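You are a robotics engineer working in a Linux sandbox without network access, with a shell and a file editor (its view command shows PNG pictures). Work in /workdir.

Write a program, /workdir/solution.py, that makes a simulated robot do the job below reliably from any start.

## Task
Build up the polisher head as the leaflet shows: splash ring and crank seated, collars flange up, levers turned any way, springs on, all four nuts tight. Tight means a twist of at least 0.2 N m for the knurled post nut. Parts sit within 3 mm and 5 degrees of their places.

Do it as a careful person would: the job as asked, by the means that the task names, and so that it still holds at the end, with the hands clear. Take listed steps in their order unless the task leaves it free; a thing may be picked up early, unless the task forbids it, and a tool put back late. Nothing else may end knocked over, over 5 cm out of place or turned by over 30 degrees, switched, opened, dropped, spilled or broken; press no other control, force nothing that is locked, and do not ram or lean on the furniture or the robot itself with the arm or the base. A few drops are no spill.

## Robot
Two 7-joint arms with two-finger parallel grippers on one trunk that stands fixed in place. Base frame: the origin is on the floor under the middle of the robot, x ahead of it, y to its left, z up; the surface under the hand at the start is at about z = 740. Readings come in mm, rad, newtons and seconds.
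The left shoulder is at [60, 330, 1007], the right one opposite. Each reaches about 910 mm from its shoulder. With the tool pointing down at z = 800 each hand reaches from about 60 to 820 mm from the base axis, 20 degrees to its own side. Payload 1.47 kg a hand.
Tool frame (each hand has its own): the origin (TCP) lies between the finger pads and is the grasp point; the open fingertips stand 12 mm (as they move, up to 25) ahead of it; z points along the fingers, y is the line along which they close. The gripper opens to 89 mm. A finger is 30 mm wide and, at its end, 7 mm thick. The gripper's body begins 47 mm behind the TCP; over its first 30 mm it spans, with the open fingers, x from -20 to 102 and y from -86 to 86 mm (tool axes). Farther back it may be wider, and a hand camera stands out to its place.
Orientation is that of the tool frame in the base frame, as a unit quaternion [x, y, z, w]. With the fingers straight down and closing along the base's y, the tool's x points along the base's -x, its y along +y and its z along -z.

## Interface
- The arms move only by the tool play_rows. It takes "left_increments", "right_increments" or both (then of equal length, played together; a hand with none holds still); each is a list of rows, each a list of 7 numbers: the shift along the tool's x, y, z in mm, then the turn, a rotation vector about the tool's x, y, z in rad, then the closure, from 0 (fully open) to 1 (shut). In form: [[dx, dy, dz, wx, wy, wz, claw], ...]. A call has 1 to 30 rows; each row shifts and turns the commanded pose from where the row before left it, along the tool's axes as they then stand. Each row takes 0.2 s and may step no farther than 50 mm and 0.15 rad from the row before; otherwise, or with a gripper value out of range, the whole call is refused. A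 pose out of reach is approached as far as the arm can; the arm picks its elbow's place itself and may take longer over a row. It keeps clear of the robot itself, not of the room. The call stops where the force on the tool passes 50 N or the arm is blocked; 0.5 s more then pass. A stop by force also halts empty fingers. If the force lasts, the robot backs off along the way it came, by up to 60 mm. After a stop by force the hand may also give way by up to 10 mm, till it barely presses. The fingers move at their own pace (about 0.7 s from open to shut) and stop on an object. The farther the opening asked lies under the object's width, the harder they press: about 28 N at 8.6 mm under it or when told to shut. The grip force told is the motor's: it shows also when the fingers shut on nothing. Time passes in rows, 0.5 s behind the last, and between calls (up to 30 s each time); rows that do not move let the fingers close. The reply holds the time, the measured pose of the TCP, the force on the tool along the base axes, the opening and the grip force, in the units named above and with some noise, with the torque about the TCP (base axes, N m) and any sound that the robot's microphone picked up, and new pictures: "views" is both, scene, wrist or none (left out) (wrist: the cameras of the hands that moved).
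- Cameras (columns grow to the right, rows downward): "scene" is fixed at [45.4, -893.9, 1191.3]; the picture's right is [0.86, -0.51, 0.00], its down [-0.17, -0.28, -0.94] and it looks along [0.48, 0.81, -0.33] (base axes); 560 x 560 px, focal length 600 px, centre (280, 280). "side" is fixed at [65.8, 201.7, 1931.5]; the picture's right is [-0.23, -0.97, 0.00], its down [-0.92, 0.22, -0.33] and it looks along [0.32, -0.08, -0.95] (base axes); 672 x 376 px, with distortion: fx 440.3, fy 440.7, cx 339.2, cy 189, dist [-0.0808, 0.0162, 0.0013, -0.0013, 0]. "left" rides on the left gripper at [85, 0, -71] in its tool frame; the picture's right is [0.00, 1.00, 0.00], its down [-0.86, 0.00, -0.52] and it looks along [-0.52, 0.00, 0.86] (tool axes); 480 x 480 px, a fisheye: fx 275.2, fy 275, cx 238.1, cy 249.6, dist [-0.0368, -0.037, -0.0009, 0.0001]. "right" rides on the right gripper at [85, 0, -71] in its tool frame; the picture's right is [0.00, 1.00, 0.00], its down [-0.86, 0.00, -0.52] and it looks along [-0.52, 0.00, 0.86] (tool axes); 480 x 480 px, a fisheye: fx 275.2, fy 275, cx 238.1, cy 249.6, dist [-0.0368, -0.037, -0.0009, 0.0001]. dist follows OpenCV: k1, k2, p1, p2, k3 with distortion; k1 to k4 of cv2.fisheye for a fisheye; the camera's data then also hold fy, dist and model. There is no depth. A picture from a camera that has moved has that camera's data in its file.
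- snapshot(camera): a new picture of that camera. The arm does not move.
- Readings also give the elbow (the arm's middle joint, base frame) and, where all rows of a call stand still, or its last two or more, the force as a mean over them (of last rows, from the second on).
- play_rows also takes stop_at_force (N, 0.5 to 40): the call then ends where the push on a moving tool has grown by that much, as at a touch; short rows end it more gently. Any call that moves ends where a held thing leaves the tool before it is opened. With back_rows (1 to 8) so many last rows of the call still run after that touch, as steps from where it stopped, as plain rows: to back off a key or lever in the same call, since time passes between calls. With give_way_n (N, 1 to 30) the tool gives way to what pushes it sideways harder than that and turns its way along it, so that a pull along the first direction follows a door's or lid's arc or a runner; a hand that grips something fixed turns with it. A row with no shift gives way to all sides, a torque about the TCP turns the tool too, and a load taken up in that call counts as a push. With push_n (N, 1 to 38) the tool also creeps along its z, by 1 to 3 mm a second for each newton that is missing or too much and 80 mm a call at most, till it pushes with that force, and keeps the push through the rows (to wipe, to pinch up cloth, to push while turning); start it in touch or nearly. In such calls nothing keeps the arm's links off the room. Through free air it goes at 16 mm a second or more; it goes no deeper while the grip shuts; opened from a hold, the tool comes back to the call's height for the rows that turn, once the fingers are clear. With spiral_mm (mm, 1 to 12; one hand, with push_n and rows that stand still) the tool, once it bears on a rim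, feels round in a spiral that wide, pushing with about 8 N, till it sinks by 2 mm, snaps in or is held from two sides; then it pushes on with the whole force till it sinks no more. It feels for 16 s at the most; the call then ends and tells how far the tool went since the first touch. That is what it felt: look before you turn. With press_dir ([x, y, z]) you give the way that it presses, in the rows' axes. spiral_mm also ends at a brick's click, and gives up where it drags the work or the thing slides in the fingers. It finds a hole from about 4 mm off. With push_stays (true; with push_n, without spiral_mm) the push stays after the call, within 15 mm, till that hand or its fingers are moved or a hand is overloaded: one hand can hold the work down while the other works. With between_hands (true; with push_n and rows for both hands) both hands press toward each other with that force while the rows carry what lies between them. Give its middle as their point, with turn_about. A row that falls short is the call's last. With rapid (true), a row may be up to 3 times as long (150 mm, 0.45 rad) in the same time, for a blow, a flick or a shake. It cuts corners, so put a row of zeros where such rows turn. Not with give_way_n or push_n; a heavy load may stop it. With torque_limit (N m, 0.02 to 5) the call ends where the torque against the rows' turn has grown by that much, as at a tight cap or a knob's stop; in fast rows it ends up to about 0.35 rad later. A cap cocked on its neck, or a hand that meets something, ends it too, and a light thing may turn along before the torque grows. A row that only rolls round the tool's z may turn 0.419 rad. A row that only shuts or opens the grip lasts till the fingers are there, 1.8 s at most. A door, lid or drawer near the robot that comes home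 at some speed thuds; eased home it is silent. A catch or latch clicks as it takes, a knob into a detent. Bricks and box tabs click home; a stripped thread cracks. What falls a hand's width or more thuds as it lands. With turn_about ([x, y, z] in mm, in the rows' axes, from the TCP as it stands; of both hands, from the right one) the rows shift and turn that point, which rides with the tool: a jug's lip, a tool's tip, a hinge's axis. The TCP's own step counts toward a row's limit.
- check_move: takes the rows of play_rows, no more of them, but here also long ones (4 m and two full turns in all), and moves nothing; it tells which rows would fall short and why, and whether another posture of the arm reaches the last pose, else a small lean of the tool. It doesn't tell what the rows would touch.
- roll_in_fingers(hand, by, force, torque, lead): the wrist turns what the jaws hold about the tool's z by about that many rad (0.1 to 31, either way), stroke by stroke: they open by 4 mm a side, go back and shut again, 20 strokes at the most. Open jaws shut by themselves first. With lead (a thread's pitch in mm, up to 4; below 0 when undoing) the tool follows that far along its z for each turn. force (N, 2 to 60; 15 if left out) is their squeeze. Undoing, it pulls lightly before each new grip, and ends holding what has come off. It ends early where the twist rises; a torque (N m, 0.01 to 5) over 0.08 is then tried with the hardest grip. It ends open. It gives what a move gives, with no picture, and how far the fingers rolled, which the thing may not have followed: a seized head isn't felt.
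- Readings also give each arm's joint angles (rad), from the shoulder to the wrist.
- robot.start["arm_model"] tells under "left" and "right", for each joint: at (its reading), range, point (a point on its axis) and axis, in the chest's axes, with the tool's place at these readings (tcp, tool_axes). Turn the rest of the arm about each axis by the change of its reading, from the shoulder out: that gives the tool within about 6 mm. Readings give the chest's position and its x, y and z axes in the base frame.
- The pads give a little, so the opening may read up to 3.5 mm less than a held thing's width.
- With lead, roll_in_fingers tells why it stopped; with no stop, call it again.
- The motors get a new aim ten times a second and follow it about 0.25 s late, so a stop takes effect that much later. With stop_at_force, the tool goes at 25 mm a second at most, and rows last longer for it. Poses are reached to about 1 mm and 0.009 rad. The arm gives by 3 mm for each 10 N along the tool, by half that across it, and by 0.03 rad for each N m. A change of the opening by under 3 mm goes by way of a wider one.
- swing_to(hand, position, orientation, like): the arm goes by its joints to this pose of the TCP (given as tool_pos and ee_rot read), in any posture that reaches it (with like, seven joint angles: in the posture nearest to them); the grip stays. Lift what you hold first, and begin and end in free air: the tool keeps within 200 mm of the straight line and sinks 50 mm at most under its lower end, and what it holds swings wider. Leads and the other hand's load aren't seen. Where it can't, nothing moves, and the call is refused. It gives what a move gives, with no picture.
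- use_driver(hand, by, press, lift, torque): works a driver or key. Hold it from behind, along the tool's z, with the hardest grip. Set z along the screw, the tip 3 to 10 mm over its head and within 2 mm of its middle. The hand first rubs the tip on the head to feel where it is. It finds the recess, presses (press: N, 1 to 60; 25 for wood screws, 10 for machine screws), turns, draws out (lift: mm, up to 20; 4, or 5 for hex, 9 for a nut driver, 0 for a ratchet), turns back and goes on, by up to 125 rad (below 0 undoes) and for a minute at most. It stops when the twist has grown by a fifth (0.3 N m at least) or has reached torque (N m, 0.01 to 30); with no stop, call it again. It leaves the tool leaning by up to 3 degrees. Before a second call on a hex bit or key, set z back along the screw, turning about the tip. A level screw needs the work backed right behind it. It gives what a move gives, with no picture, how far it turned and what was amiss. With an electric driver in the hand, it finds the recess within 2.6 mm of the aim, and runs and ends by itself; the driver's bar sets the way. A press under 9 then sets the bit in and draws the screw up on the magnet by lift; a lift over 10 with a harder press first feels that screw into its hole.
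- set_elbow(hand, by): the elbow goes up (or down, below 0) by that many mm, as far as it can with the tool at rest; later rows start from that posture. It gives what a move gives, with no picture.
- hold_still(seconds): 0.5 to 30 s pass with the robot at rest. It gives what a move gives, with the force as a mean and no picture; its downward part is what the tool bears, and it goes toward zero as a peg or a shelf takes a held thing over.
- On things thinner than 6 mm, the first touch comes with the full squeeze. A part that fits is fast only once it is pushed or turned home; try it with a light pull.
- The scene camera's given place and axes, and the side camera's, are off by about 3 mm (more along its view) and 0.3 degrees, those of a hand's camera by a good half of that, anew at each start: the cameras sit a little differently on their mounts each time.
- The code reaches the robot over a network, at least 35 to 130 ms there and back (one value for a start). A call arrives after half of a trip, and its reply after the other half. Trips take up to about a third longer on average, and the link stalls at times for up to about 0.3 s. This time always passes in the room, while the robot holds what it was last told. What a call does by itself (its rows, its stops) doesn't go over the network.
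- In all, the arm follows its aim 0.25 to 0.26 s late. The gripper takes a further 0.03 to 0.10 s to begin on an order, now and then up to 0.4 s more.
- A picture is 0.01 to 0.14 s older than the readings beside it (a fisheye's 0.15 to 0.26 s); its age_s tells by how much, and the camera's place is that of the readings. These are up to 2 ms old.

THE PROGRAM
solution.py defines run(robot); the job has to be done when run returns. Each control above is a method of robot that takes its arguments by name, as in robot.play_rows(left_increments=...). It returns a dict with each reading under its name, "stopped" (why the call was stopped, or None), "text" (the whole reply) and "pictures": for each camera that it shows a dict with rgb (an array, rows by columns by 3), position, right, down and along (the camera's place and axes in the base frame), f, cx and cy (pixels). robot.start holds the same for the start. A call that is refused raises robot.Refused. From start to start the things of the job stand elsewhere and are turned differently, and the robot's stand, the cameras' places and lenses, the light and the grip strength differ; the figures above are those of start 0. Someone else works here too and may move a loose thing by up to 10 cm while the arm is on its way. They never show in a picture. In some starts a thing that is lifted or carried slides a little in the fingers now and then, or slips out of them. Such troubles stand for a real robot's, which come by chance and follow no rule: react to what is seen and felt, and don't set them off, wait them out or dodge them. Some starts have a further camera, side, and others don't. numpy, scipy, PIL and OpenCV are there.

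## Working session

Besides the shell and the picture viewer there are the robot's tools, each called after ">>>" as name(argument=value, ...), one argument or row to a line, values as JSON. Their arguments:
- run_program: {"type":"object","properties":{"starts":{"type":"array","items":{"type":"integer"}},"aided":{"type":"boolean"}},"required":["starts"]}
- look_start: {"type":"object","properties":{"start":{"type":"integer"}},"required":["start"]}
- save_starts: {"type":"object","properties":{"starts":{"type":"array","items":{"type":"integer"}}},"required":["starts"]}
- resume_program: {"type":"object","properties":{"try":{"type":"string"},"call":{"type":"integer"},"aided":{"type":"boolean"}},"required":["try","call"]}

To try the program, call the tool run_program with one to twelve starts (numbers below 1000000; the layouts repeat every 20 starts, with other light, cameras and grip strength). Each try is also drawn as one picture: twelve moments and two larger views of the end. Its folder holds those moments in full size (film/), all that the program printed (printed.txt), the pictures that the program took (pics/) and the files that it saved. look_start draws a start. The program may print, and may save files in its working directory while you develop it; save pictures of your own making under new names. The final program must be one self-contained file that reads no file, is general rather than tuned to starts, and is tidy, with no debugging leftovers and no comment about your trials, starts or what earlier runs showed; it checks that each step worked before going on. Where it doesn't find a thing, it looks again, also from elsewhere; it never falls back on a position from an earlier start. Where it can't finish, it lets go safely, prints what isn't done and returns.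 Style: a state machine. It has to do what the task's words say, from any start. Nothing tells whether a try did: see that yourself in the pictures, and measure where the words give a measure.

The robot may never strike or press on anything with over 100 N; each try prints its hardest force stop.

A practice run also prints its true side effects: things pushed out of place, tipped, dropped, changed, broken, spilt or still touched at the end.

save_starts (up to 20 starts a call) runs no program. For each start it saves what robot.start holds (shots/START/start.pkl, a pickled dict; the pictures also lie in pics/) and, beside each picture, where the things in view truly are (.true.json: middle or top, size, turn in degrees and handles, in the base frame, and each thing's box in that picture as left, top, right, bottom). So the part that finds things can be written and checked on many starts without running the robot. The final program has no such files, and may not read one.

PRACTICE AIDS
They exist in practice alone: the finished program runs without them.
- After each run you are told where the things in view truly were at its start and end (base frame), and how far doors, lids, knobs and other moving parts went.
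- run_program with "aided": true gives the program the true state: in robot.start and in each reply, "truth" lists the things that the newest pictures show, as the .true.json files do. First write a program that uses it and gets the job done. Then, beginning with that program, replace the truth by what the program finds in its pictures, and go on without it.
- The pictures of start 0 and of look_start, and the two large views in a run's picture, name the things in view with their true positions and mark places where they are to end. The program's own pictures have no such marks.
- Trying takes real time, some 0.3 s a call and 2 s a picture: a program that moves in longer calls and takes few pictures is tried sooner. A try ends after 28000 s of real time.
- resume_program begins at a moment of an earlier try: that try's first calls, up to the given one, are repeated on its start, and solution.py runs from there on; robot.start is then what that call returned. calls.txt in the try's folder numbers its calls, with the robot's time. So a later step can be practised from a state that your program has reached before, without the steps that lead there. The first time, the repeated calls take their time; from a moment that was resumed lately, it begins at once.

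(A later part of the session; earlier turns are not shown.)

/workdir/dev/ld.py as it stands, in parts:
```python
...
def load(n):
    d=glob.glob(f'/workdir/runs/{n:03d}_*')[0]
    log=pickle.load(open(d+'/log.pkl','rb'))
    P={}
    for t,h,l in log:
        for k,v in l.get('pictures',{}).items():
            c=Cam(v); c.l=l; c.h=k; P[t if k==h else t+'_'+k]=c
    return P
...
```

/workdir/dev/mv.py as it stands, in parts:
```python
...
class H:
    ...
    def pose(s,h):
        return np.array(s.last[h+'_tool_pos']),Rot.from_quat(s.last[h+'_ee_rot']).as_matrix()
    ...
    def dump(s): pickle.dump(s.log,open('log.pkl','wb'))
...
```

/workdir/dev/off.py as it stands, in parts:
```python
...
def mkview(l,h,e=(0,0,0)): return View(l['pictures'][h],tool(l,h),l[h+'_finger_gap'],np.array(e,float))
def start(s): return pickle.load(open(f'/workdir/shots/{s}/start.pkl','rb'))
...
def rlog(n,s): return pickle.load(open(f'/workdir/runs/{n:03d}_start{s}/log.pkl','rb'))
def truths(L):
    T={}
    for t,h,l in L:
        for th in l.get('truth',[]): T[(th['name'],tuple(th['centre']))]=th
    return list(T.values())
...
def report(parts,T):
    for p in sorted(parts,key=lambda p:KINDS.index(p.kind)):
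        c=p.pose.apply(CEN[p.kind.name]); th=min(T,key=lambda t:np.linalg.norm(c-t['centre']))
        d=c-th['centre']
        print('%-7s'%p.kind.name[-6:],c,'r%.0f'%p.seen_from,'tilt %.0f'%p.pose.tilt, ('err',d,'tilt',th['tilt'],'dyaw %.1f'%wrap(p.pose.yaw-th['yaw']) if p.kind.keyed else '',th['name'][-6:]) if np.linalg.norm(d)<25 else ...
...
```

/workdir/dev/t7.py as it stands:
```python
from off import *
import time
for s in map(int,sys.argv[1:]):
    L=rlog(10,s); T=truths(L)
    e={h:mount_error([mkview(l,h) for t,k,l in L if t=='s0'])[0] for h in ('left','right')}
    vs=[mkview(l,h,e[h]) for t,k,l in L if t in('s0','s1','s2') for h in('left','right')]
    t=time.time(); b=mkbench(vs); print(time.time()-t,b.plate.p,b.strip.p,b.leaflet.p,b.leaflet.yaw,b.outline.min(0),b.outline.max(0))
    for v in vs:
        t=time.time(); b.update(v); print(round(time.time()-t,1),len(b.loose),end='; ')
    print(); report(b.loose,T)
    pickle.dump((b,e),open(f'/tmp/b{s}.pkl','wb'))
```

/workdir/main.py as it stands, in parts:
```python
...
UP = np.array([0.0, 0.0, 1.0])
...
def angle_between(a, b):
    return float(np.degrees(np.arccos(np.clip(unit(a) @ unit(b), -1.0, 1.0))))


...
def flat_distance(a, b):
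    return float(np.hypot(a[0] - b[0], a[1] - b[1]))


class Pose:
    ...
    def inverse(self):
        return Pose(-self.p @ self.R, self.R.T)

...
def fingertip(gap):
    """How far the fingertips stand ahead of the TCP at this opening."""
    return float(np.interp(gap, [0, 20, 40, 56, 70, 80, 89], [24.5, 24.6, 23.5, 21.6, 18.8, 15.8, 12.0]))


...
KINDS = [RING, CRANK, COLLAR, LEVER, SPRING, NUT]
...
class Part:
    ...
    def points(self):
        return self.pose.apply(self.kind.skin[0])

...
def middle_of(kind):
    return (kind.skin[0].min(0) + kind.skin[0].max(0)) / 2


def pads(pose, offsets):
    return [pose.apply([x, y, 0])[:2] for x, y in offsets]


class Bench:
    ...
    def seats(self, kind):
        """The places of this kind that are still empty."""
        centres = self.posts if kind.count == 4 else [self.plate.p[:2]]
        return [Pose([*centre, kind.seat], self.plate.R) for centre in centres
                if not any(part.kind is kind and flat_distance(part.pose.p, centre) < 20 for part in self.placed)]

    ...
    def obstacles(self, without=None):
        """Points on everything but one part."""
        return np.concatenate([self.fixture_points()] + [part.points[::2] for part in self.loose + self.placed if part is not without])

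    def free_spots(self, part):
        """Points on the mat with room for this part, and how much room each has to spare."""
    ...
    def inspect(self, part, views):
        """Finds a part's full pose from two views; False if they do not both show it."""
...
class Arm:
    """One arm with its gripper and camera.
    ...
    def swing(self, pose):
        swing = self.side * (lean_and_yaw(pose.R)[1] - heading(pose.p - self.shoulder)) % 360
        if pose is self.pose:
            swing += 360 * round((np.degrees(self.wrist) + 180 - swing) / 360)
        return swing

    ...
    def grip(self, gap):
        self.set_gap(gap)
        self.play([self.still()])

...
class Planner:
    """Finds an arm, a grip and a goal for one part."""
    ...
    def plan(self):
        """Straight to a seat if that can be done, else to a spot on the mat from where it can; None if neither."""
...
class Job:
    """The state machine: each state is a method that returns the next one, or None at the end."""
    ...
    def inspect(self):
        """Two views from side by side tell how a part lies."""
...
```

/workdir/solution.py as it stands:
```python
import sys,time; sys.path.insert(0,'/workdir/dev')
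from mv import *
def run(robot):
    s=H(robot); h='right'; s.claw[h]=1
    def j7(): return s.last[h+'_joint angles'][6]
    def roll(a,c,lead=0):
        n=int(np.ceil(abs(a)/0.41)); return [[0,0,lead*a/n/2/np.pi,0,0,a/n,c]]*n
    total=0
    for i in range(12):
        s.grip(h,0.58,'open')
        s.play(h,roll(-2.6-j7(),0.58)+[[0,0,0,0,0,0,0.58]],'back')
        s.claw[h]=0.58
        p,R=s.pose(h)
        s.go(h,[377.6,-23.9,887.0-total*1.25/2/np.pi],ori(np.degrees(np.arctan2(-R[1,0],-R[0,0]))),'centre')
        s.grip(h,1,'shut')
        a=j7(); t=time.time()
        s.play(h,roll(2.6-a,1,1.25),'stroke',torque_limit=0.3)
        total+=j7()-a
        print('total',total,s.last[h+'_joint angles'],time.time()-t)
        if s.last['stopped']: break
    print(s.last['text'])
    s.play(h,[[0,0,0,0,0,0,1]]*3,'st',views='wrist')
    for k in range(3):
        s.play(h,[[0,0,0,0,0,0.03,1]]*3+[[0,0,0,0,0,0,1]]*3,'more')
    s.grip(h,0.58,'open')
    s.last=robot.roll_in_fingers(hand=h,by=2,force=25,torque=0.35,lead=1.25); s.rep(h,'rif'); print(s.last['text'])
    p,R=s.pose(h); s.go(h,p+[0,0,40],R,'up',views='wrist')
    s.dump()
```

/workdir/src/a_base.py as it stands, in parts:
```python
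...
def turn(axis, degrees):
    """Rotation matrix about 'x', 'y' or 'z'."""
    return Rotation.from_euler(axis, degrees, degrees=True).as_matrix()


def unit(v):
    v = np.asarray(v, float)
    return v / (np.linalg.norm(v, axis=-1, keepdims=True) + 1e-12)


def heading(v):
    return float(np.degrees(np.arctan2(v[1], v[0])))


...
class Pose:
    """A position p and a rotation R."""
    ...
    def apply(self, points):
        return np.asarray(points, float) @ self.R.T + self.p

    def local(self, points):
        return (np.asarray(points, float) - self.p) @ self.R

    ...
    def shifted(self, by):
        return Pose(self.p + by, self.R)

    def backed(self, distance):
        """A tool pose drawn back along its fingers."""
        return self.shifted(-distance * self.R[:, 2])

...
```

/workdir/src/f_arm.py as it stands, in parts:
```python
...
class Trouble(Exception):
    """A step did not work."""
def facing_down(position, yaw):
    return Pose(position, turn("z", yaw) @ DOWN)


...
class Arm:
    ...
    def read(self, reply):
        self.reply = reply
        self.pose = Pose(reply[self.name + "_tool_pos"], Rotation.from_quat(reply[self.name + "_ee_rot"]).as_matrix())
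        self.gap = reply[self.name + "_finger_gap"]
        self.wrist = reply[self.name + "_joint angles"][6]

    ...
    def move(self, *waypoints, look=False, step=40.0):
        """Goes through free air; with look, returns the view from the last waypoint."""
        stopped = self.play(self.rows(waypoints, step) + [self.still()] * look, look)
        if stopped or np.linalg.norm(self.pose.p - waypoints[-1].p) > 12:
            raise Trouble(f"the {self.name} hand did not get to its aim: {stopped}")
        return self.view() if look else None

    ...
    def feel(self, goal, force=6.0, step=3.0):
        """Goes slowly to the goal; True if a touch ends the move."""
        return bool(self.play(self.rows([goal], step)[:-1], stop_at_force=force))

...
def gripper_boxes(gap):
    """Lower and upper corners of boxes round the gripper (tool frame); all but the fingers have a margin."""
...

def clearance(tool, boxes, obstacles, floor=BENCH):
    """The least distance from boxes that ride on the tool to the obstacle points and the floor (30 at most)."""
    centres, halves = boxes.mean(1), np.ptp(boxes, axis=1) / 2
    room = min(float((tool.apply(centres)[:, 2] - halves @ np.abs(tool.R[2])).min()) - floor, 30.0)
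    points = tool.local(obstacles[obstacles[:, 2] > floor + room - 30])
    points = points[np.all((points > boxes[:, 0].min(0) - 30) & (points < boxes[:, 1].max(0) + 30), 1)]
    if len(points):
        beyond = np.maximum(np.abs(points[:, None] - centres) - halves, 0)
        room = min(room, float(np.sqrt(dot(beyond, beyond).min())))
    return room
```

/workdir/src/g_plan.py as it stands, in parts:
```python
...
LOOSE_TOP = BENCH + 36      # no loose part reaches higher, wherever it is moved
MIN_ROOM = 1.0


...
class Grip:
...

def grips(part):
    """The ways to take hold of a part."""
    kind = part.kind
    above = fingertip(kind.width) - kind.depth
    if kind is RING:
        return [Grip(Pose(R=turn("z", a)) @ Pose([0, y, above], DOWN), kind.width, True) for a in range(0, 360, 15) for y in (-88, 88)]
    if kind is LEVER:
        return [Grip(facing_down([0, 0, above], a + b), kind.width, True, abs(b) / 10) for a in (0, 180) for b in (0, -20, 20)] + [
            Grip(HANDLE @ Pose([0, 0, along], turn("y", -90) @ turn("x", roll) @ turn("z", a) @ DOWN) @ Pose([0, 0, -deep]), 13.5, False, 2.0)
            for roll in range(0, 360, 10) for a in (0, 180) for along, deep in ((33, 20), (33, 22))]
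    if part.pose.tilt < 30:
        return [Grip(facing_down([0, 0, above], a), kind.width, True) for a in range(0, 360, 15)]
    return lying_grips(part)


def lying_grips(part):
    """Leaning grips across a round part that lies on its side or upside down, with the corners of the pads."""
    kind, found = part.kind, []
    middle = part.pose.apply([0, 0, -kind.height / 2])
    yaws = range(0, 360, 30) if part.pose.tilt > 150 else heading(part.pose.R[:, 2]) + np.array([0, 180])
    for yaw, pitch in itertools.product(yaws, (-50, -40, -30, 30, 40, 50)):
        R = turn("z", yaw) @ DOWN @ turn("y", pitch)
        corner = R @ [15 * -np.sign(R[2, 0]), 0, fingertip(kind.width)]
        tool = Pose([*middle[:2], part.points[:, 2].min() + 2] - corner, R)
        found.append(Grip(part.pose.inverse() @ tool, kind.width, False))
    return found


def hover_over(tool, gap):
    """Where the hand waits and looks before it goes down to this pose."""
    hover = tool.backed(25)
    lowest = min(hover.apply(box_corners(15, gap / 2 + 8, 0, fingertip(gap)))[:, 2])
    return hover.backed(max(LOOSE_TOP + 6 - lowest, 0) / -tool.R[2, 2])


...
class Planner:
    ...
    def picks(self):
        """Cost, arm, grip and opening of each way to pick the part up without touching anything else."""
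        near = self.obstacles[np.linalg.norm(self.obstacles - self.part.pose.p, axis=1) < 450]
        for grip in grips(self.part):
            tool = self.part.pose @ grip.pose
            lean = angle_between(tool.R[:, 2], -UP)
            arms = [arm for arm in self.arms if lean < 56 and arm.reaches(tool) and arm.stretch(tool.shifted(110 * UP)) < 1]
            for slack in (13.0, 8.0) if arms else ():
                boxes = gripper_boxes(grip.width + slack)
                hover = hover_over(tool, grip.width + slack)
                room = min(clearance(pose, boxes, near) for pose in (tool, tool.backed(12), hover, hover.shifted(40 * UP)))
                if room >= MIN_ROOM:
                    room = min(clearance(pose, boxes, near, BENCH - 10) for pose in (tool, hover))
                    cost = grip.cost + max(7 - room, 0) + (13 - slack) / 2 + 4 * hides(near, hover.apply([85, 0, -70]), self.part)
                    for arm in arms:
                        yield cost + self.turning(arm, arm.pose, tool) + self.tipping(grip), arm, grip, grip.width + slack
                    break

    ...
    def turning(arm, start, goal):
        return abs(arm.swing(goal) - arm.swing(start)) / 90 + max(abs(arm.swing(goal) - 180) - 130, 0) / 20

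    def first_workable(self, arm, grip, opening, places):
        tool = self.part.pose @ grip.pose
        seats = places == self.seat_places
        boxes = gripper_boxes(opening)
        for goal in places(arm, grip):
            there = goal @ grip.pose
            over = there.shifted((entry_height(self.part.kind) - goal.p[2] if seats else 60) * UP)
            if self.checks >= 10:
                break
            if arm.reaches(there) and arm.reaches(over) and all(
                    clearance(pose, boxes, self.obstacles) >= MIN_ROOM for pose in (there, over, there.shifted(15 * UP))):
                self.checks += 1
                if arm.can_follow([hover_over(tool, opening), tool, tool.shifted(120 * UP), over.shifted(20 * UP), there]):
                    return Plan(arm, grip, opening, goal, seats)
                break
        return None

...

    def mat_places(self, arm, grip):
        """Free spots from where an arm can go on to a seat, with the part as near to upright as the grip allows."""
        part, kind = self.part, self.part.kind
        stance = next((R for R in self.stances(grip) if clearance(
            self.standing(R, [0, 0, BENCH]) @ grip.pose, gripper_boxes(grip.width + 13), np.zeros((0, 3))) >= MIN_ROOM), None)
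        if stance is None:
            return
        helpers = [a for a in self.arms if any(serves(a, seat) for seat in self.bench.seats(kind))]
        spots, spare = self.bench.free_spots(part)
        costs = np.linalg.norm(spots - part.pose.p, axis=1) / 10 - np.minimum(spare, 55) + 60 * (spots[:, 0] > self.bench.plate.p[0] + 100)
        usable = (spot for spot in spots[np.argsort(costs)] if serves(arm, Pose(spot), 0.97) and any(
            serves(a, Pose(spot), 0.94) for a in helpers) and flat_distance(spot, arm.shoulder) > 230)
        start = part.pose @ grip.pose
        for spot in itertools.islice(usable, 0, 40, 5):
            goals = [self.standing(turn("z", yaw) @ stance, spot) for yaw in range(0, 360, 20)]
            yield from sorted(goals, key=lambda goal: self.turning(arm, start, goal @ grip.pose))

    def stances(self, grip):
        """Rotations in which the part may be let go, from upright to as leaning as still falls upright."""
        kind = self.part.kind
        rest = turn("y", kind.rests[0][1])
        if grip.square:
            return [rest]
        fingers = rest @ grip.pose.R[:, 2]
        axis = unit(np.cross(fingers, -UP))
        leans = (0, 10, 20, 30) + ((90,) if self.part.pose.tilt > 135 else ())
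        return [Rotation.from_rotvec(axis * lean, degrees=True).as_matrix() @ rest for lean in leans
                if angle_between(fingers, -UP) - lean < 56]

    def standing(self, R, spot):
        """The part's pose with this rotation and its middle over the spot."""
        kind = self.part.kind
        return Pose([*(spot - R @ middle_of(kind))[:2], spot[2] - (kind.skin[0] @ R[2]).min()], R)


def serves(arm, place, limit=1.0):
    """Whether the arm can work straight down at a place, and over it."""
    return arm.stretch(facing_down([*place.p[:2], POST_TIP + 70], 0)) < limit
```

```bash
        sigma = np.array([1.5, 1.5 if kind is RING else 0.3, 1.0, 1.0 if kind is RING else 0.3, 1.5, 3.0 * kind.keyed])
        if not self.plan.grip.square:
            sigma = [2, 1, 2, 4, 3, 2]
        pose, _ = refine([matcher], pose, sigma, view.tool.R, stiffness=3.0, rounds=20)
        self.held = view.tool.inverse() @ pose

    # Putting down.

    def above_goal(self):
        """How far the held part is above its goal."""
        return (self.arm.pose @ self.held).p[2] - self.plan.goal.p[2]

    def seat(self):
        """Lowers the part into its place by touch."""
        arm, plan, kind = self.arm, self.plan, self.part.kind
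        if kind is not CRANK:
            carried = (arm.pose @ self.held).R
            plan.goal = Pose(plan.goal.p, tipped(carried[:, 2], UP) @ carried)
        tool = plan.goal @ self.held.inverse()
        over = tool.at_height(arm.pose.p[2])
        arm.move(over)
        foot = self.held.apply([0, 0, -kind.height])
        arm.home_in(Pose(over.apply(foot) - arm.pose.R @ foot, arm.pose.R))
        arm.feel(arm.pose.shifted(-(self.above_goal() + 4) * UP))
        home = POST_TIP - 3.5 + kind.height - kind.seat if kind is NUT else 2.5
        for attempt in range(3):
            if self.above_goal() < home or not self.holding():
                break
            if kind is CRANK and attempt == 1:
                for angle in (0.15, -0.3, 0.15):
                    arm.play([[0, 0, 0, 0, 0, angle / 5, arm.claw]] * 5, push_n=5, torque_limit=0.2)
            else:
                arm.play([arm.still()] * 2, push_n=9, spiral_mm=2.5 + attempt)
        if not self.holding():
            raise Trouble(f"the {kind.name} slipped")
        if self.above_goal() >= home:
            self.seatings += 1
            if self.seatings > 2:
                raise Trouble(f"the {kind.name} does not go into its place")
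            arm.move(arm.pose.at_height(over.p[2]), step=8.0)
            return self.carry
        self.part.pose = plan.goal
        self.bench.placed.append(self.part)
        if kind is NUT:
            self.loose_nuts.append(self.part)
            return self.run_down
        return self.let_go

    def run_down(self):
        """Spins the nut down its thread with long strokes of the wrist."""
        arm, part = self.arm, self.part
        self.held, final = None, arm.pose.p[2] - self.above_goal()
        height, turned = arm.pose.p[2], 0.0
        while turned < 60:
            angle, before = arm.roll_room(1), arm.wrist
            advance = min(angle * PITCH / (2 * np.pi), max(height - final, 0))
            stopped = arm.roll(angle, advance + (turned < 6), torque_limit=0.25)
            rolled = abs(arm.wrist - before)
            turned, height = turned + rolled, max(height - rolled * PITCH / (2 * np.pi), final)
            arm.grip(self.plan.opening)
            if stopped:
                break
            arm.roll(-arm.roll_room(-1))
            arm.move(facing_down([*part.pose.p[:2], height], lean_and_yaw(arm.pose.R)[1]))
            arm.grip(0)
        return self.tighten

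    def tighten(self):
        arm = self.arm
        for _ in range(3):
            arm.read(self.robot.roll_in_fingers(hand=arm.name, by=6, force=25, torque=TIGHT, lead=PITCH))
            if "torque asked" in (arm.reply["stopped"] or ""):
                self.loose_nuts.remove(self.part)
                break
        return self.let_go

    def let_go(self):
        arm = self.arm
        arm.grip(self.plan.opening)
        self.held = None
        arm.move(arm.pose.at_height(max(arm.pose.p[2] + 30, POST_TIP + 40 if self.part.kind.count == 4 else 0)), step=20.0, look=True)
        print(f"the {self.part.kind.name} is in place")
        self.searches = 0
        return self.choose

    def set_down(self):
        """Stands the part on the mat, for another grip or for the other arm."""
        arm, part, plan = self.arm, self.part, self.plan
        lowest = Part(part.kind, arm.pose @ self.held).points[:, 2].min()
        arm.feel(arm.pose.shifted((BENCH + 6 - lowest) * UP), step=5.0) or arm.feel(arm.pose.shifted(-10 * UP), force=3.0, step=1.5)
        pose = arm.pose @ self.held
        arm.grip(plan.opening)
        self.held = None
        rest = turn("y", part.kind.rests[0][1])
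        part.pose = self.bench.settled(part.kind, Pose(pose.p, tipped(pose.R @ rest[2], UP) @ pose.R))
        part.seen_from, part.inspected = np.inf, False
        part.failures += 0.5
        self.bench.loose.append(part)
        arm.move(hover_over(arm.pose, plan.opening), step=12.0)
        return self.choose

    # When something goes wrong.

    def recover(self):
        """Frees the hand and takes up the job again."""
        arm, part = self.arm, self.part
        if self.bench is None:
            return self.survey
        if self.held and self.holding():
            arm.move(arm.pose.at_height(max(arm.pose.p[2], entry_height(part.kind) + 25)), step=10.0)
            planner, self.plan.seats = Planner(self.bench, [arm], part), False
            goal = next((goal for goal in planner.mat_places(arm, self.plan.grip) if arm.reaches(goal @ self.plan.grip.pose)), None)
            if goal is None:
                return None
            self.plan.goal = goal
            return self.carry
        self.held = None
        if part:
            part.failures += 1
            part.inspected = False
            arm.grip(max(arm.gap, self.plan.opening if self.plan else 0))
        arm.move(arm.pose.backed(30), step=10.0)
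        arm.set_gap(arm.OPEN)
        self.bench.update(self.travel(arm.swung([*arm.pose.p[:2], 960], np.clip(arm.swing(arm.pose), 30, 330)), look=True))
        return self.choose

    def finish(self):
        """Takes the hands clear and reports."""
        try:
            if self.arm:
                self.park()
        except (Trouble, self.robot.Refused) as trouble:
            print(f"finish: {trouble}")
        left = ["everything"] if self.bench is None else [
            f"{len(self.bench.seats(kind))} x {kind.name} to put on" for kind in KINDS if self.bench.seats(kind)]
        left += [f"{len(self.loose_nuts)} x nut to tighten"] * bool(self.loose_nuts)
        print("not done: " + ", ".join(left) if left else "the polisher head is built up")


def run(robot):
    Job(robot).run()
E
sh dev/build.sh; python -c "import main"; wc main.py
```

```text
/dev/vda        252G  1.7G   80G   3% /
000_left.json
000_left.png
000_right.json
000_right.png
000_scene.json
000_scene.png
000_side.json
000_side.png
1 3.0 s play_rows
2 5.7 s play_rows
3 8.7 s play_rows
4 11.3 s play_rows
 1663  9594 79184 main.py
```

```bash
cd /workdir; wc -l src/*; cat > dev/hooks.py <<'E'


# ==== development hooks ====
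import pickle as _pk, time as _tm, traceback as _tb, resource as _rs
np.set_printoptions(precision=1, suppress=True, linewidth=200)
_T = open("trace.txt", "w", buffering=1); _L = open("log.pkl", "wb"); _S = dict(clock=0.0, state="", n=0)
def _t(*a): __builtins__["print"](*a, file=_T) if isinstance(__builtins__, dict) else __builtins__.print(*a, file=_T)
def print(*a): _t("  !!", *a)
class _Proxy:
    def __init__(s, r): s.r = r; s.start = r.start; s.Refused = r.Refused; s.job = None
    def __getattr__(s, name):
        def call(**k):
            rep = getattr(s.r, name)(**k); _S["n"] += 1
            d = {a: b for a, b in rep.items() if a not in ("pictures",)}
            d["pictures"] = {c: dict(p, rgb=cv2.imencode(".png", p["rgb"])[1]) for c, p in (rep.get("pictures") or {}).items()}
            j = s.job
            _pk.dump(dict(n=_S["n"], state=_S["state"], name=name, args=k, reply=d, hand=j.arm and j.arm.name, kind=j.part and j.part.kind.name,
                          err={a.name: a.mount_error for a in j.arms}, held=j.held and (j.held.p, j.held.R), part=j.part and (j.part.pose.p, j.part.pose.R)), _L); _L.flush()
            if name == "check_move":
                if any("short" in a for a in rep): _t("    check:", rep["text"].replace("\n", " ")[:200])
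                return rep
            _S["clock"] = rep["clock"]; h = j.arm.name
            opts = {a: b for a, b in k.items() if "incre" not in a and a not in ("views", "hand")}
            _t(f"    {_S['n']} {rep['clock']:.0f}s {h[0]} n{len(k.get(h + '_increments', []))}", opts or "", rep[h + "_tool_pos"], "F", rep[h + "_wrist_force"], "Tz", rep[h + "_wrist_torque"][2],
               "g", rep[h + "_finger_gap"], "j7 %.1f" % rep[h + "_joint angles"][6], "PIC" if d["pictures"] else "", (rep["stopped"] or "")[:150])
            return rep
        return call
def _wrap(name):
    f = getattr(Job, name)
    def g(self):
        _S["state"] = name; c = _tm.process_time()
        p = self.part
        _t(f"{name} {_S['clock']:.0f}s", p.kind.name + f" {p.pose.p} tilt {p.pose.tilt:.0f} yaw {p.pose.yaw:.0f} f{p.failures}" if p and name != "choose" else "")
        if name == "choose" and self.bench:
            b = self.bench; pose = lambda q: q and (q.p, q.R)
            _pk.dump(dict(n=_S["n"], bench=dict(plate=pose(b.plate), strip=pose(b.strip), leaflet=pose(b.leaflet), outline=b.outline,
                     loose=[(q.kind.name, pose(q.pose)) for q in b.loose], placed=[(q.kind.name, pose(q.pose)) for q in b.placed])), _L)
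        r = f(self)
        if name == "approach" and self.plan:
            q = self.plan; _t("  plan", q.arm.name, "seat" if q.seats else "MAT", q.goal.p, "tilt %.0f" % q.goal.tilt, "open", q.opening, "square", q.grip.square)
        if name == "carry" and self.held:
            n = self.plan.grip.pose.inverse(); _t("  held", self.held.p, "d", self.held.p - n.p, Rotation.from_matrix(self.held.R @ n.R.T).as_rotvec(degrees=True))
        if name in ("survey", "measure_plate") and self.bench:
            b = self.bench; _t("  plate", b.plate.p.round(2).tolist(), "%.2f" % b.plate.yaw, [a.mount_error for a in self.arms], [sum(q.kind is k for q in b.loose) for k in KINDS])
        if _tm.process_time() - c > 2: _t("  cpu %.1f" % (_tm.process_time() - c))
        return r
    g.__name__ = name; setattr(Job, name, g)
for _n in "survey measure_plate search choose inspect approach grasp carry seat run_down tighten let_go set_down recover".split() + globals().get("_MORE", []):
    if hasattr(Job, _n): _wrap(_n)
def run(robot):
    t = _tm.time(); p = _Proxy(robot); p.job = Job(p)
    try: p.job.run()
    except Exception: _t(_tb.format_exc()); raise
    finally: _t("real %.0f cpu %.0f mem %d" % (_tm.time() - t, _tm.process_time(), _rs.getrusage(_rs.RUSAGE_SELF).ru_maxrss / 1000))
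E
cat > dev/build.sh <<'E'
cd /workdir; cat src/*.py > main.py; cat main.py dev/hooks.py $1 > solution.py
E
sh dev/build.sh
cat > dev/t8.py <<'E'
from off import *
import time
class R:
    Refused=ValueError
    def __init__(s,st): s.start=st
    def check_move(s,**k): return {}
for s in map(int,sys.argv[1:]):
    b,e=pickle.load(open(f'/tmp/b{s}.pkl','rb'))
    for p in b.loose: p.kind=[k for k in KINDS if k.name==p.kind.name][0]
    L=rlog(10,s);T=truths(L)
    cs=sorted([t['centre'] for t in T if 'lever' in t['name']],key=lambda c:c[1])
    for i,c in enumerate(cs):
        p=min(b.loose,key=lambda p:flat_distance(p.points.mean(0),c))
        print(b.inspect(p,[mkview(l,h,e[h]) for t,h,l in L if t.startswith(f'lever{i}')]),end=' '); report([p],T)
    r=R(start(s)); arms=[Arm(r,'right'),Arm(r,'left')]
    for p in sorted(b.loose,key=lambda p:KINDS.index(p.kind)):
        t=time.time(); pl=Planner(b,arms,p).plan()
        if not pl: print(p.kind.name,p.pose.p,p.pose.tilt,'NO PLAN'); continue
        tool=p.pose@pl.grip.pose; th=pl.goal@pl.grip.pose
        print(p.kind.name,p.pose.p,'%.0f'%p.pose.tilt,pl.arm.name,pl.seats,pl.grip.square,pl.opening,'lean %.0f sw %.0f'%(angle_between(tool.R[:,2],-UP),pl.arm.swing(tool)),'->',pl.goal.p,'tilt %.0f lean %.0f sw %.0f'%(pl.goal.tilt,angle_between(th.R[:,2],-UP),pl.arm.swing(th)),'%.1fs'%(time.time()-t))
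E
cd dev; python t7.py 10 13 18 >/dev/null; python t8.py 10 13 | cut -c1-170
```

```text
  141 src/a_base.py
  163 src/b_view.py
  119 src/c_fixtures.py
  302 src/d_parts.py
  189 src/e_bench.py
  176 src/f_arm.py
  182 src/g_plan.py
  391 src/h_job.py
 1663 total
True lever   [ 257.77 -487.03  750.44] r240 tilt 13 ('err', array([-0.23, -1.03, -0.56]), 'tilt', 13, 'dyaw 0.9', ' lever')
True lever   [ 566.78 -456.47  750.44] r242 tilt 13 ('err', array([ 0.78, -0.47, -0.56]), 'tilt', 13, 'dyaw -0.1', ' lever')
True lever   [ 410.92 -275.73  754.77] r239 tilt 89 ('err', array([0.92, 0.27, 0.77]), 'tilt', 90, 'dyaw 1.8', ' lever')
True lever   [ 499.72 -190.51  759.25] r243 tilt 53 ('err', array([-0.28, -0.51, -0.75]), 'tilt', 55, 'dyaw 1.0', ' lever')
splash ring [495.21 216.91 756.  ] 0 left True True 21.0 lean 0 sw 52 -> [421.66 -30.54 802.  ] tilt 0 lean 0 sw 51 0.7s
crank [301.58 300.7  755.  ] 0 left True True 69.0 lean 0 sw 60 -> [421.66 -30.54 807.  ] tilt 0 lean 0 sw 105 0.3s
collar [251.47 211.26 770.  ] 0 left True True 45.0 lean 0 sw 47 -> [ 515.75 -124.45  816.  ] tilt 0 lean 0 sw 60 0.4s
collar [604.31 417.8  770.  ] 0 left True True 45.0 lean 0 sw 51 -> [ 515.75 -124.45  816.  ] tilt 0 lean 0 sw 60 0.2s
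collar [268.54 -32.72 770.  ] 0 left True True 45.0 lean 0 sw 60 -> [ 515.75 -124.45  816.  ] tilt 0 lean 0 sw 60 0.6s
collar [261.92 111.5  770.  ] 0 left True True 45.0 lean 0 sw 47 -> [ 515.75 -124.45  816.  ] tilt 0 lean 0 sw 60 0.5s
lever [ 254.81 -471.77  759.92] 13 right True True 37.0 lean 13 sw 54 -> [ 515.75 -124.45  835.  ] tilt 0 lean 0 sw 54 0.6s
lever [ 415.67 -258.32  752.32] 88.87623458615386 NO PLAN
lever [ 515.69 -181.77  759.77] 52.63049508558296 NO PLAN
lever [ 551.83 -452.19  759.92] 13 right True True 37.0 lean 13 sw 193 -> [ 515.75 -124.45  835.  ] tilt 0 lean 0 sw 189 0.5s
spring [ 371.77 -478.53  758.  ] 0 right True True 34.0 lean 0 sw 50 -> [ 515.75 -124.45  853.  ] tilt 0 lean 0 sw 54 0.2s
spring [ 514.11 -310.54  750.16] 89.99999999999999 NO PLAN
spring [ 581.05 -299.42  758.  ] 0 right True True 34.0 lean 0 sw 48 -> [ 515.75 -124.45  853.  ] tilt 0 lean 0 sw 54 0.6s
spring [586.1  -77.33 750.16] 89.99999999999999 NO PLAN
nut [ 297.18 -294.95  756.  ] 0 left True True 39.5 lean 0 sw 54 -> [ 515.75 -124.45  869.  ] tilt 0 lean 0 sw 60 0.4s
nut [ 309.94 -239.53  756.  ] 0 left True True 39.5 lean 0 sw 51 -> [ 515.75 -124.45  869.  ] tilt 0 lean 0 sw 60 0.5s
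nut [ 429.78 -383.52  756.  ] 0 right True True 39.5 lean 0 sw 172 -> [ 515.75 -124.45  869.  ] tilt 0 lean 0 sw 174 0.5s
nut [ 534.41 -372.8   756.  ] 0 right True True 39.5 lean 0 sw 160 -> [ 515.75 -124.45  869.  ] tilt 0 lean 0 sw 159 0.5s
True lever   [ 282.92 -267.45  750.44] r238 tilt 13 ('err', array([-0.08, -0.45, -0.56]), 'tilt', 13, 'dyaw 0.4', ' lever')
True lever   [ 466.01 -256.83  762.44] r226 tilt 13 ('err', array([ 1.01, -0.83, -0.56]), 'tilt', 13, 'dyaw -1.0', ' lever')
True lever   [ 249.57 -126.49  750.44] r239 tilt 13 ('err', array([-0.43,  0.51, -0.56]), 'tilt', 13, 'dyaw 0.5', ' lever')
True lever   [ 521.07 -126.56  753.32] r239 tilt 26 ('err', array([ 0.07,  0.44, -0.68]), 'tilt', 26, 'dyaw 0.8', ' lever')
splash ring [503.19 362.87 756.  ] 0 left True True 21.0 lean 0 sw 48 -> [421.71 119.42 802.  ] tilt 0 lean 0 sw 128 0.8s
crank [360.48 564.61 755.  ] 0 left True True 69.0 lean 0 sw 61 -> [421.71 119.42 807.  ] tilt 0 lean 0 sw 165 0.2s
collar [303.6  397.66 770.  ] 0 left True True 45.0 lean 0 sw 60 -> [515.72 213.4  816.  ] tilt 0 lean 0 sw 59 0.3s
collar [268.25 212.46 770.  ] 0 right True True 45.0 lean 0 sw 114 -> [515.69  25.4  816.  ] tilt 0 lean 0 sw 113 0.5s
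collar [365.68 383.58 770.  ] 0 left True True 45.0 lean 0 sw 50 -> [515.72 213.4  816.  ] tilt 0 lean 0 sw 59 0.4s
collar [256.45  37.41 770.  ] 0 left True True 45.0 lean 0 sw 86 -> [515.72 213.4  816.  ] tilt 0 lean 0 sw 89 0.5s
lever [ 247.58 -141.92  759.92] 13 left True True 37.0 lean 13 sw 140 -> [515.72 213.4  835.  ] tilt 0 lean 0 sw 134 0.7s
lever [ 285.49 -252.11  759.92] 13 right True True 37.0 lean 13 sw 129 -> [515.69  25.4  835.  ] tilt 0 lean 0 sw 128 0.4s
lever [ 450.75 -259.83  771.92] 13 right True True 37.0 lean 13 sw 190 -> [515.69  25.4  835.  ] tilt 0 lean 0 sw 188 0.5s
lever [ 522.36 -142.43  762.16] 26 left False False 26.5 lean 9 sw 116 -> [521.69 546.73 760.03] tilt 14 lean 11 sw 112 0.9s
spring [268.89 108.55 758.  ] 0 right True True 34.0 lean 0 sw 49 -> [515.69  25.4  853.  ] tilt 0 lean 0 sw 53 0.6s
spring [382.25 -33.04 758.  ] 0 right True True 34.0 lean 0 sw 118 -> [515.69  25.4  853.  ] tilt 0 lean 0 sw 113 0.7s
spring [ 408.39 -334.6   758.  ] 0 right True True 34.0 lean 0 sw 29 -> [515.69  25.4  853.  ] tilt 0 lean 0 sw 53 0.4s
spring [ 647.29 -151.23  750.16] 89.99999999999999 NO PLAN
nut [314.51 -88.54 756.  ] 0 left True True 39.5 lean 0 sw 59 -> [515.72 213.4  869.  ] tilt 0 lean 0 sw 59 0.5s
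nut [ 352.51 -373.4   756.  ] 0 right True True 39.5 lean 0 sw 52 -> [515.69  25.4  869.  ] tilt 0 lean 0 sw 53 0.2s
nut [ 388.73 -157.53  756.  ] 0 left True True 39.5 lean 0 sw 56 -> [515.72 213.4  869.  ] tilt 0 lean 0 sw 59 0.4s
nut [ 453.39 -330.37  756.  ] 0 right True True 39.5 lean 0 sw 120 -> [515.69  25.4  869.  ] tilt 0 lean 0 sw 113 0.3s
```

```bash
cd /workdir; python - <<'E'
s=open('src/g_plan.py').read()
a=s.index('def grips(part):'); b=s.index('def hover_over')
s=s[:a]+'''def grips(part):
    """The ways to take hold of a part."""
    kind = part.kind
    above = fingertip(kind.width) - kind.depth
    if kind is RING:
        return [Grip(Pose(R=turn("z", a)) @ Pose([0, y, above], DOWN), kind.width, True) for a in range(0, 360, 15) for y in (-88, 88)]
    if kind is LEVER:
        by_hub = [Grip(facing_down([0, 0, above + higher], a + b), kind.width, True, abs(b) / 10 + higher)
                  for a in (0, 180) for b in (0, -20, 20) for higher in (0, 4)]
        by_handle = [Grip(HANDLE @ Pose([0, 0, 36], turn("y", -90) @ turn("x", roll) @ turn("z", a) @ DOWN).backed(20), 13.5, False)
                     for roll in range(0, 360, 6) for a in (0, 180)]
        return by_hub + by_handle
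    if part.pose.tilt < 30:
        return [Grip(facing_down([0, 0, above], a), kind.width, True) for a in range(0, 360, 15)]
    return lying_grips(part)


def lying_grips(part):
    """Leaning grips across a round part that lies on its side or upside down, with the corners of the pads."""
    kind, found = part.kind, []
    below = np.r_[part.pose.apply([0, 0, -kind.height / 2])[:2], part.points[:, 2].min() + 2]
    yaws = range(0, 360, 30) if part.pose.tilt > 150 else heading(part.pose.R[:, 2]) + np.array([0, 180])
    for yaw, pitch, back in itertools.product(yaws, (-50, -40, -30, 30, 40, 50), (4, 8, 12)):
        R = turn("z", yaw) @ DOWN @ turn("y", pitch)
        corner = R @ [15 * -np.sign(R[2, 0]), 0, fingertip(kind.width)]
        tool = Pose(below - back * unit(R[:, 2] * [1, 1, 0]) - corner, R)
        found.append(Grip(part.pose.inverse() @ tool, kind.width, False, back / 4))
    return found


'''+s[b:]
a=s.index('    def mat_places'); b=s.index('def serves')
s=s[:a]+'''    def mat_places(self, arm, grip):
        """Free spots from where an arm can go on to a seat, with the part as near to upright as the grip allows."""
        stance = self.stance(grip)
        start = self.part.pose @ grip.pose
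        spots = (spot for spot in self.spots if serves(arm, Pose(spot), 0.97) and flat_distance(spot, arm.shoulder) > 230)
        for spot in itertools.islice(spots, 0, 40 if stance else 0, 5):
            goals = [Pose(spot, turn("z", yaw)) @ stance for yaw in range(0, 360, 20)]
            yield from sorted(goals, key=lambda goal: self.turning(arm, start, goal @ grip.pose))

    @functools.cached_property
    def spots(self):
        """The free spots that an arm with an empty seat in its reach can serve, best first."""
        helpers = [arm for arm in self.arms if any(serves(arm, seat) for seat in self.bench.seats(self.part.kind))]
        spots, spare = self.bench.free_spots(self.part)
        costs = np.linalg.norm(spots - self.part.pose.p, axis=1) / 6 - np.minimum(spare, 50) + 60 * (spots[:, 0] > self.bench.plate.p[0] + 100)
        return [spot for spot in spots[np.argsort(costs)] if any(serves(arm, Pose(spot), 0.95) for arm in helpers or self.arms)]

    def stance(self, grip):
        """The pose, over a spot, in which the part is let go: as near to standing as the hand can get it. None if too far."""
        kind, boxes = self.part.kind, gripper_boxes(grip.width + 8)
        axis = unit(np.cross(grip.pose.R[:, 2], -UP))
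        leans = [0] if grip.square else [0, 12, 24, 34 if kind is LEVER else 24] + [90] * (self.part.pose.tilt > 135)
        pitches = [kind.rests[0][1]] + [0, -12] * (kind is LEVER and not grip.square)
        options = []
        for lean, pitch in itertools.product(leans, pitches):
            R = turn("y", pitch) @ Rotation.from_rotvec(axis * lean, degrees=True).as_matrix()
            pose = Pose([*(-R @ middle_of(kind))[:2], -(kind.skin[0] @ R[2]).min()], R)
            tool = pose @ grip.pose
            fall = max(MIN_ROOM + 0.5 - clearance(tool, boxes, np.zeros((0, 3)), 0.0), 0)
            if fall < 5 and angle_between(tool.R[:, 2], -UP) < MAX_LEAN:
                options.append((lean / 5 + abs(pitch - pitches[0]) / 5 + fall, pose.shifted(fall * UP)))
        return min(options, key=lambda option: option[0])[1] if options else None


'''+s[b:]
s=s.replace("MIN_ROOM = 1.0\n","MIN_ROOM, MAX_LEAN = 1.0, 56.0\n").replace("if lean < 56 and","if lean < MAX_LEAN and")
s=s.replace('''        boxes = gripper_boxes(opening)
        for goal in places''','''        boxes = gripper_boxes(release_gap(grip, opening))
        for goal in places''')
s=s.replace('''def hover_over''','''def release_gap(grip, opening):
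    return opening if grip.square else grip.width + 8


def hover_over''')
open('src/g_plan.py','w').write(s)
s=open('src/h_job.py').read()
s=s.replace('''        lowest = Part(part.kind, arm.pose @ self.held).points[:, 2].min()
        arm.feel(arm.pose.shifted((BENCH + 6 - lowest) * UP), step=5.0) or arm.feel(arm.pose.shifted(-10 * UP), force=3.0, step=1.5)
        pose = arm.pose @ self.held
        arm.grip(plan.opening)
''','''        gap = release_gap(plan.grip, plan.opening)
        to_mat = Part(part.kind, arm.pose @ self.held).points[:, 2].min() - BENCH
        down = min(to_mat + 2, clearance(arm.pose, gripper_boxes(gap), np.zeros((0, 3)), BENCH + 25) + 25 - MIN_ROOM)
        end = arm.pose.shifted(-down * UP)
        if not arm.feel(end.shifted(6 * UP), step=5.0):
            arm.feel(end, force=3.0, step=1.5)
        if arm.pose.p[2] > end.p[2] + 8:
            raise Trouble("the spot on the mat is not free")
        pose = arm.pose @ self.held
        arm.grip(gap)
''').replace("arm.move(hover_over(arm.pose, plan.opening), step=12.0)","arm.move(hover_over(arm.pose, gap), step=8.0)")
open('src/h_job.py','w').write(s)
s=open('src/f_arm.py').read()
s=s.replace('''floor (30 at most)."""''','''floor."""''').replace('''    room = min(float((tool.apply(centres)[:, 2] - halves @ np.abs(tool.R[2])).min()) - floor, 30.0)
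    points = tool.local(obstacles[obstacles[:, 2] > floor + room - 30])
''','''    room = float((tool.apply(centres)[:, 2] - halves @ np.abs(tool.R[2])).min()) - floor
    points = tool.local(obstacles[obstacles[:, 2] > floor + room - 30])
''').replace("def clearance(tool, boxes, obstacles, floor=BENCH)","def clearance(tool, boxes, obstacles=np.zeros((0, 3)), floor=BENCH)").replace('''to the obstacle points and the floor."""''','''to the floor and to obstacle points within 30 mm."""''')
open('src/f_arm.py','w').write(s)
E
sed -i 's/clearance(tool, boxes, np.zeros((0, 3)), 0.0)/clearance(tool, boxes, floor=0.0)/' src/g_plan.py
sed -i 's/clearance(arm.pose, gripper_boxes(gap), np.zeros((0, 3)), BENCH + 25) + 25 - MIN_ROOM/clearance(arm.pose, gripper_boxes(gap)) - MIN_ROOM/' src/h_job.py
sh dev/build.sh; cd dev;  python t8.py 10 13 18 | cut -c1-170 | grep -E "NO|False|^lever"
```

```text
lever [ 254.81 -471.77  759.92] 13 right True True 37.0 lean 13 sw 54 -> [ 515.75 -124.45  835.  ] tilt 0 lean 0 sw 54 0.6s
lever [ 415.67 -258.32  752.32] 89 left False False 26.5 lean 11 sw 111 -> [327.02 190.43 761.06] tilt 34 lean 44 sw 109 1.3s
lever [ 515.69 -181.77  759.77] 52.63049508558296 NO PLAN
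lever [ 551.83 -452.19  759.92] 13 right True True 37.0 lean 13 sw 193 -> [ 515.75 -124.45  835.  ] tilt 0 lean 0 sw 189 0.4s
spring [ 514.11 -310.54  750.16] 89.99999999999999 NO PLAN
spring [586.1  -77.33 750.16] 89.99999999999999 NO PLAN
lever [ 247.58 -141.92  759.92] 13 left True True 37.0 lean 13 sw 140 -> [515.72 213.4  835.  ] tilt 0 lean 0 sw 134 0.8s
lever [ 285.49 -252.11  759.92] 13 right True True 37.0 lean 13 sw 129 -> [515.69  25.4  835.  ] tilt 0 lean 0 sw 128 0.6s
lever [ 450.75 -259.83  771.92] 13 right True True 37.0 lean 13 sw 190 -> [515.69  25.4  835.  ] tilt 0 lean 0 sw 188 0.6s
lever [ 522.36 -142.43  762.16] 26 right True True 37.0 lean 26 sw 128 -> [515.69  25.4  835.  ] tilt 0 lean 0 sw 128 0.8s
spring [ 647.29 -151.23  750.16] 90 left False False 34.0 lean 30 sw 126 -> [403.96 -83.04 763.01] tilt 24 lean 36 sw 132 1.1s
lever [245.35  20.14 759.92] 13 left True True 37.0 lean 13 sw 109 -> [515.75 113.57 835.  ] tilt 0 lean 0 sw 110 0.9s
lever [ 380.19 -270.35  759.92] 13 right True True 37.0 lean 13 sw 92 -> [515.75 113.57 835.  ] tilt 0 lean 0 sw 89 1.0s
lever [ 523.52 -240.1   764.9 ] 29 right False False 26.5 lean 12 sw 194 -> [ 388.47 -464.59  758.  ] tilt 0 lean 25 sw 200 0.9s
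lever [ 478.09 -305.08  770.77] 4 right True True 37.0 lean 4 sw 182 -> [515.75 113.57 835.  ] tilt 0 lean 0 sw 179 0.5s
```

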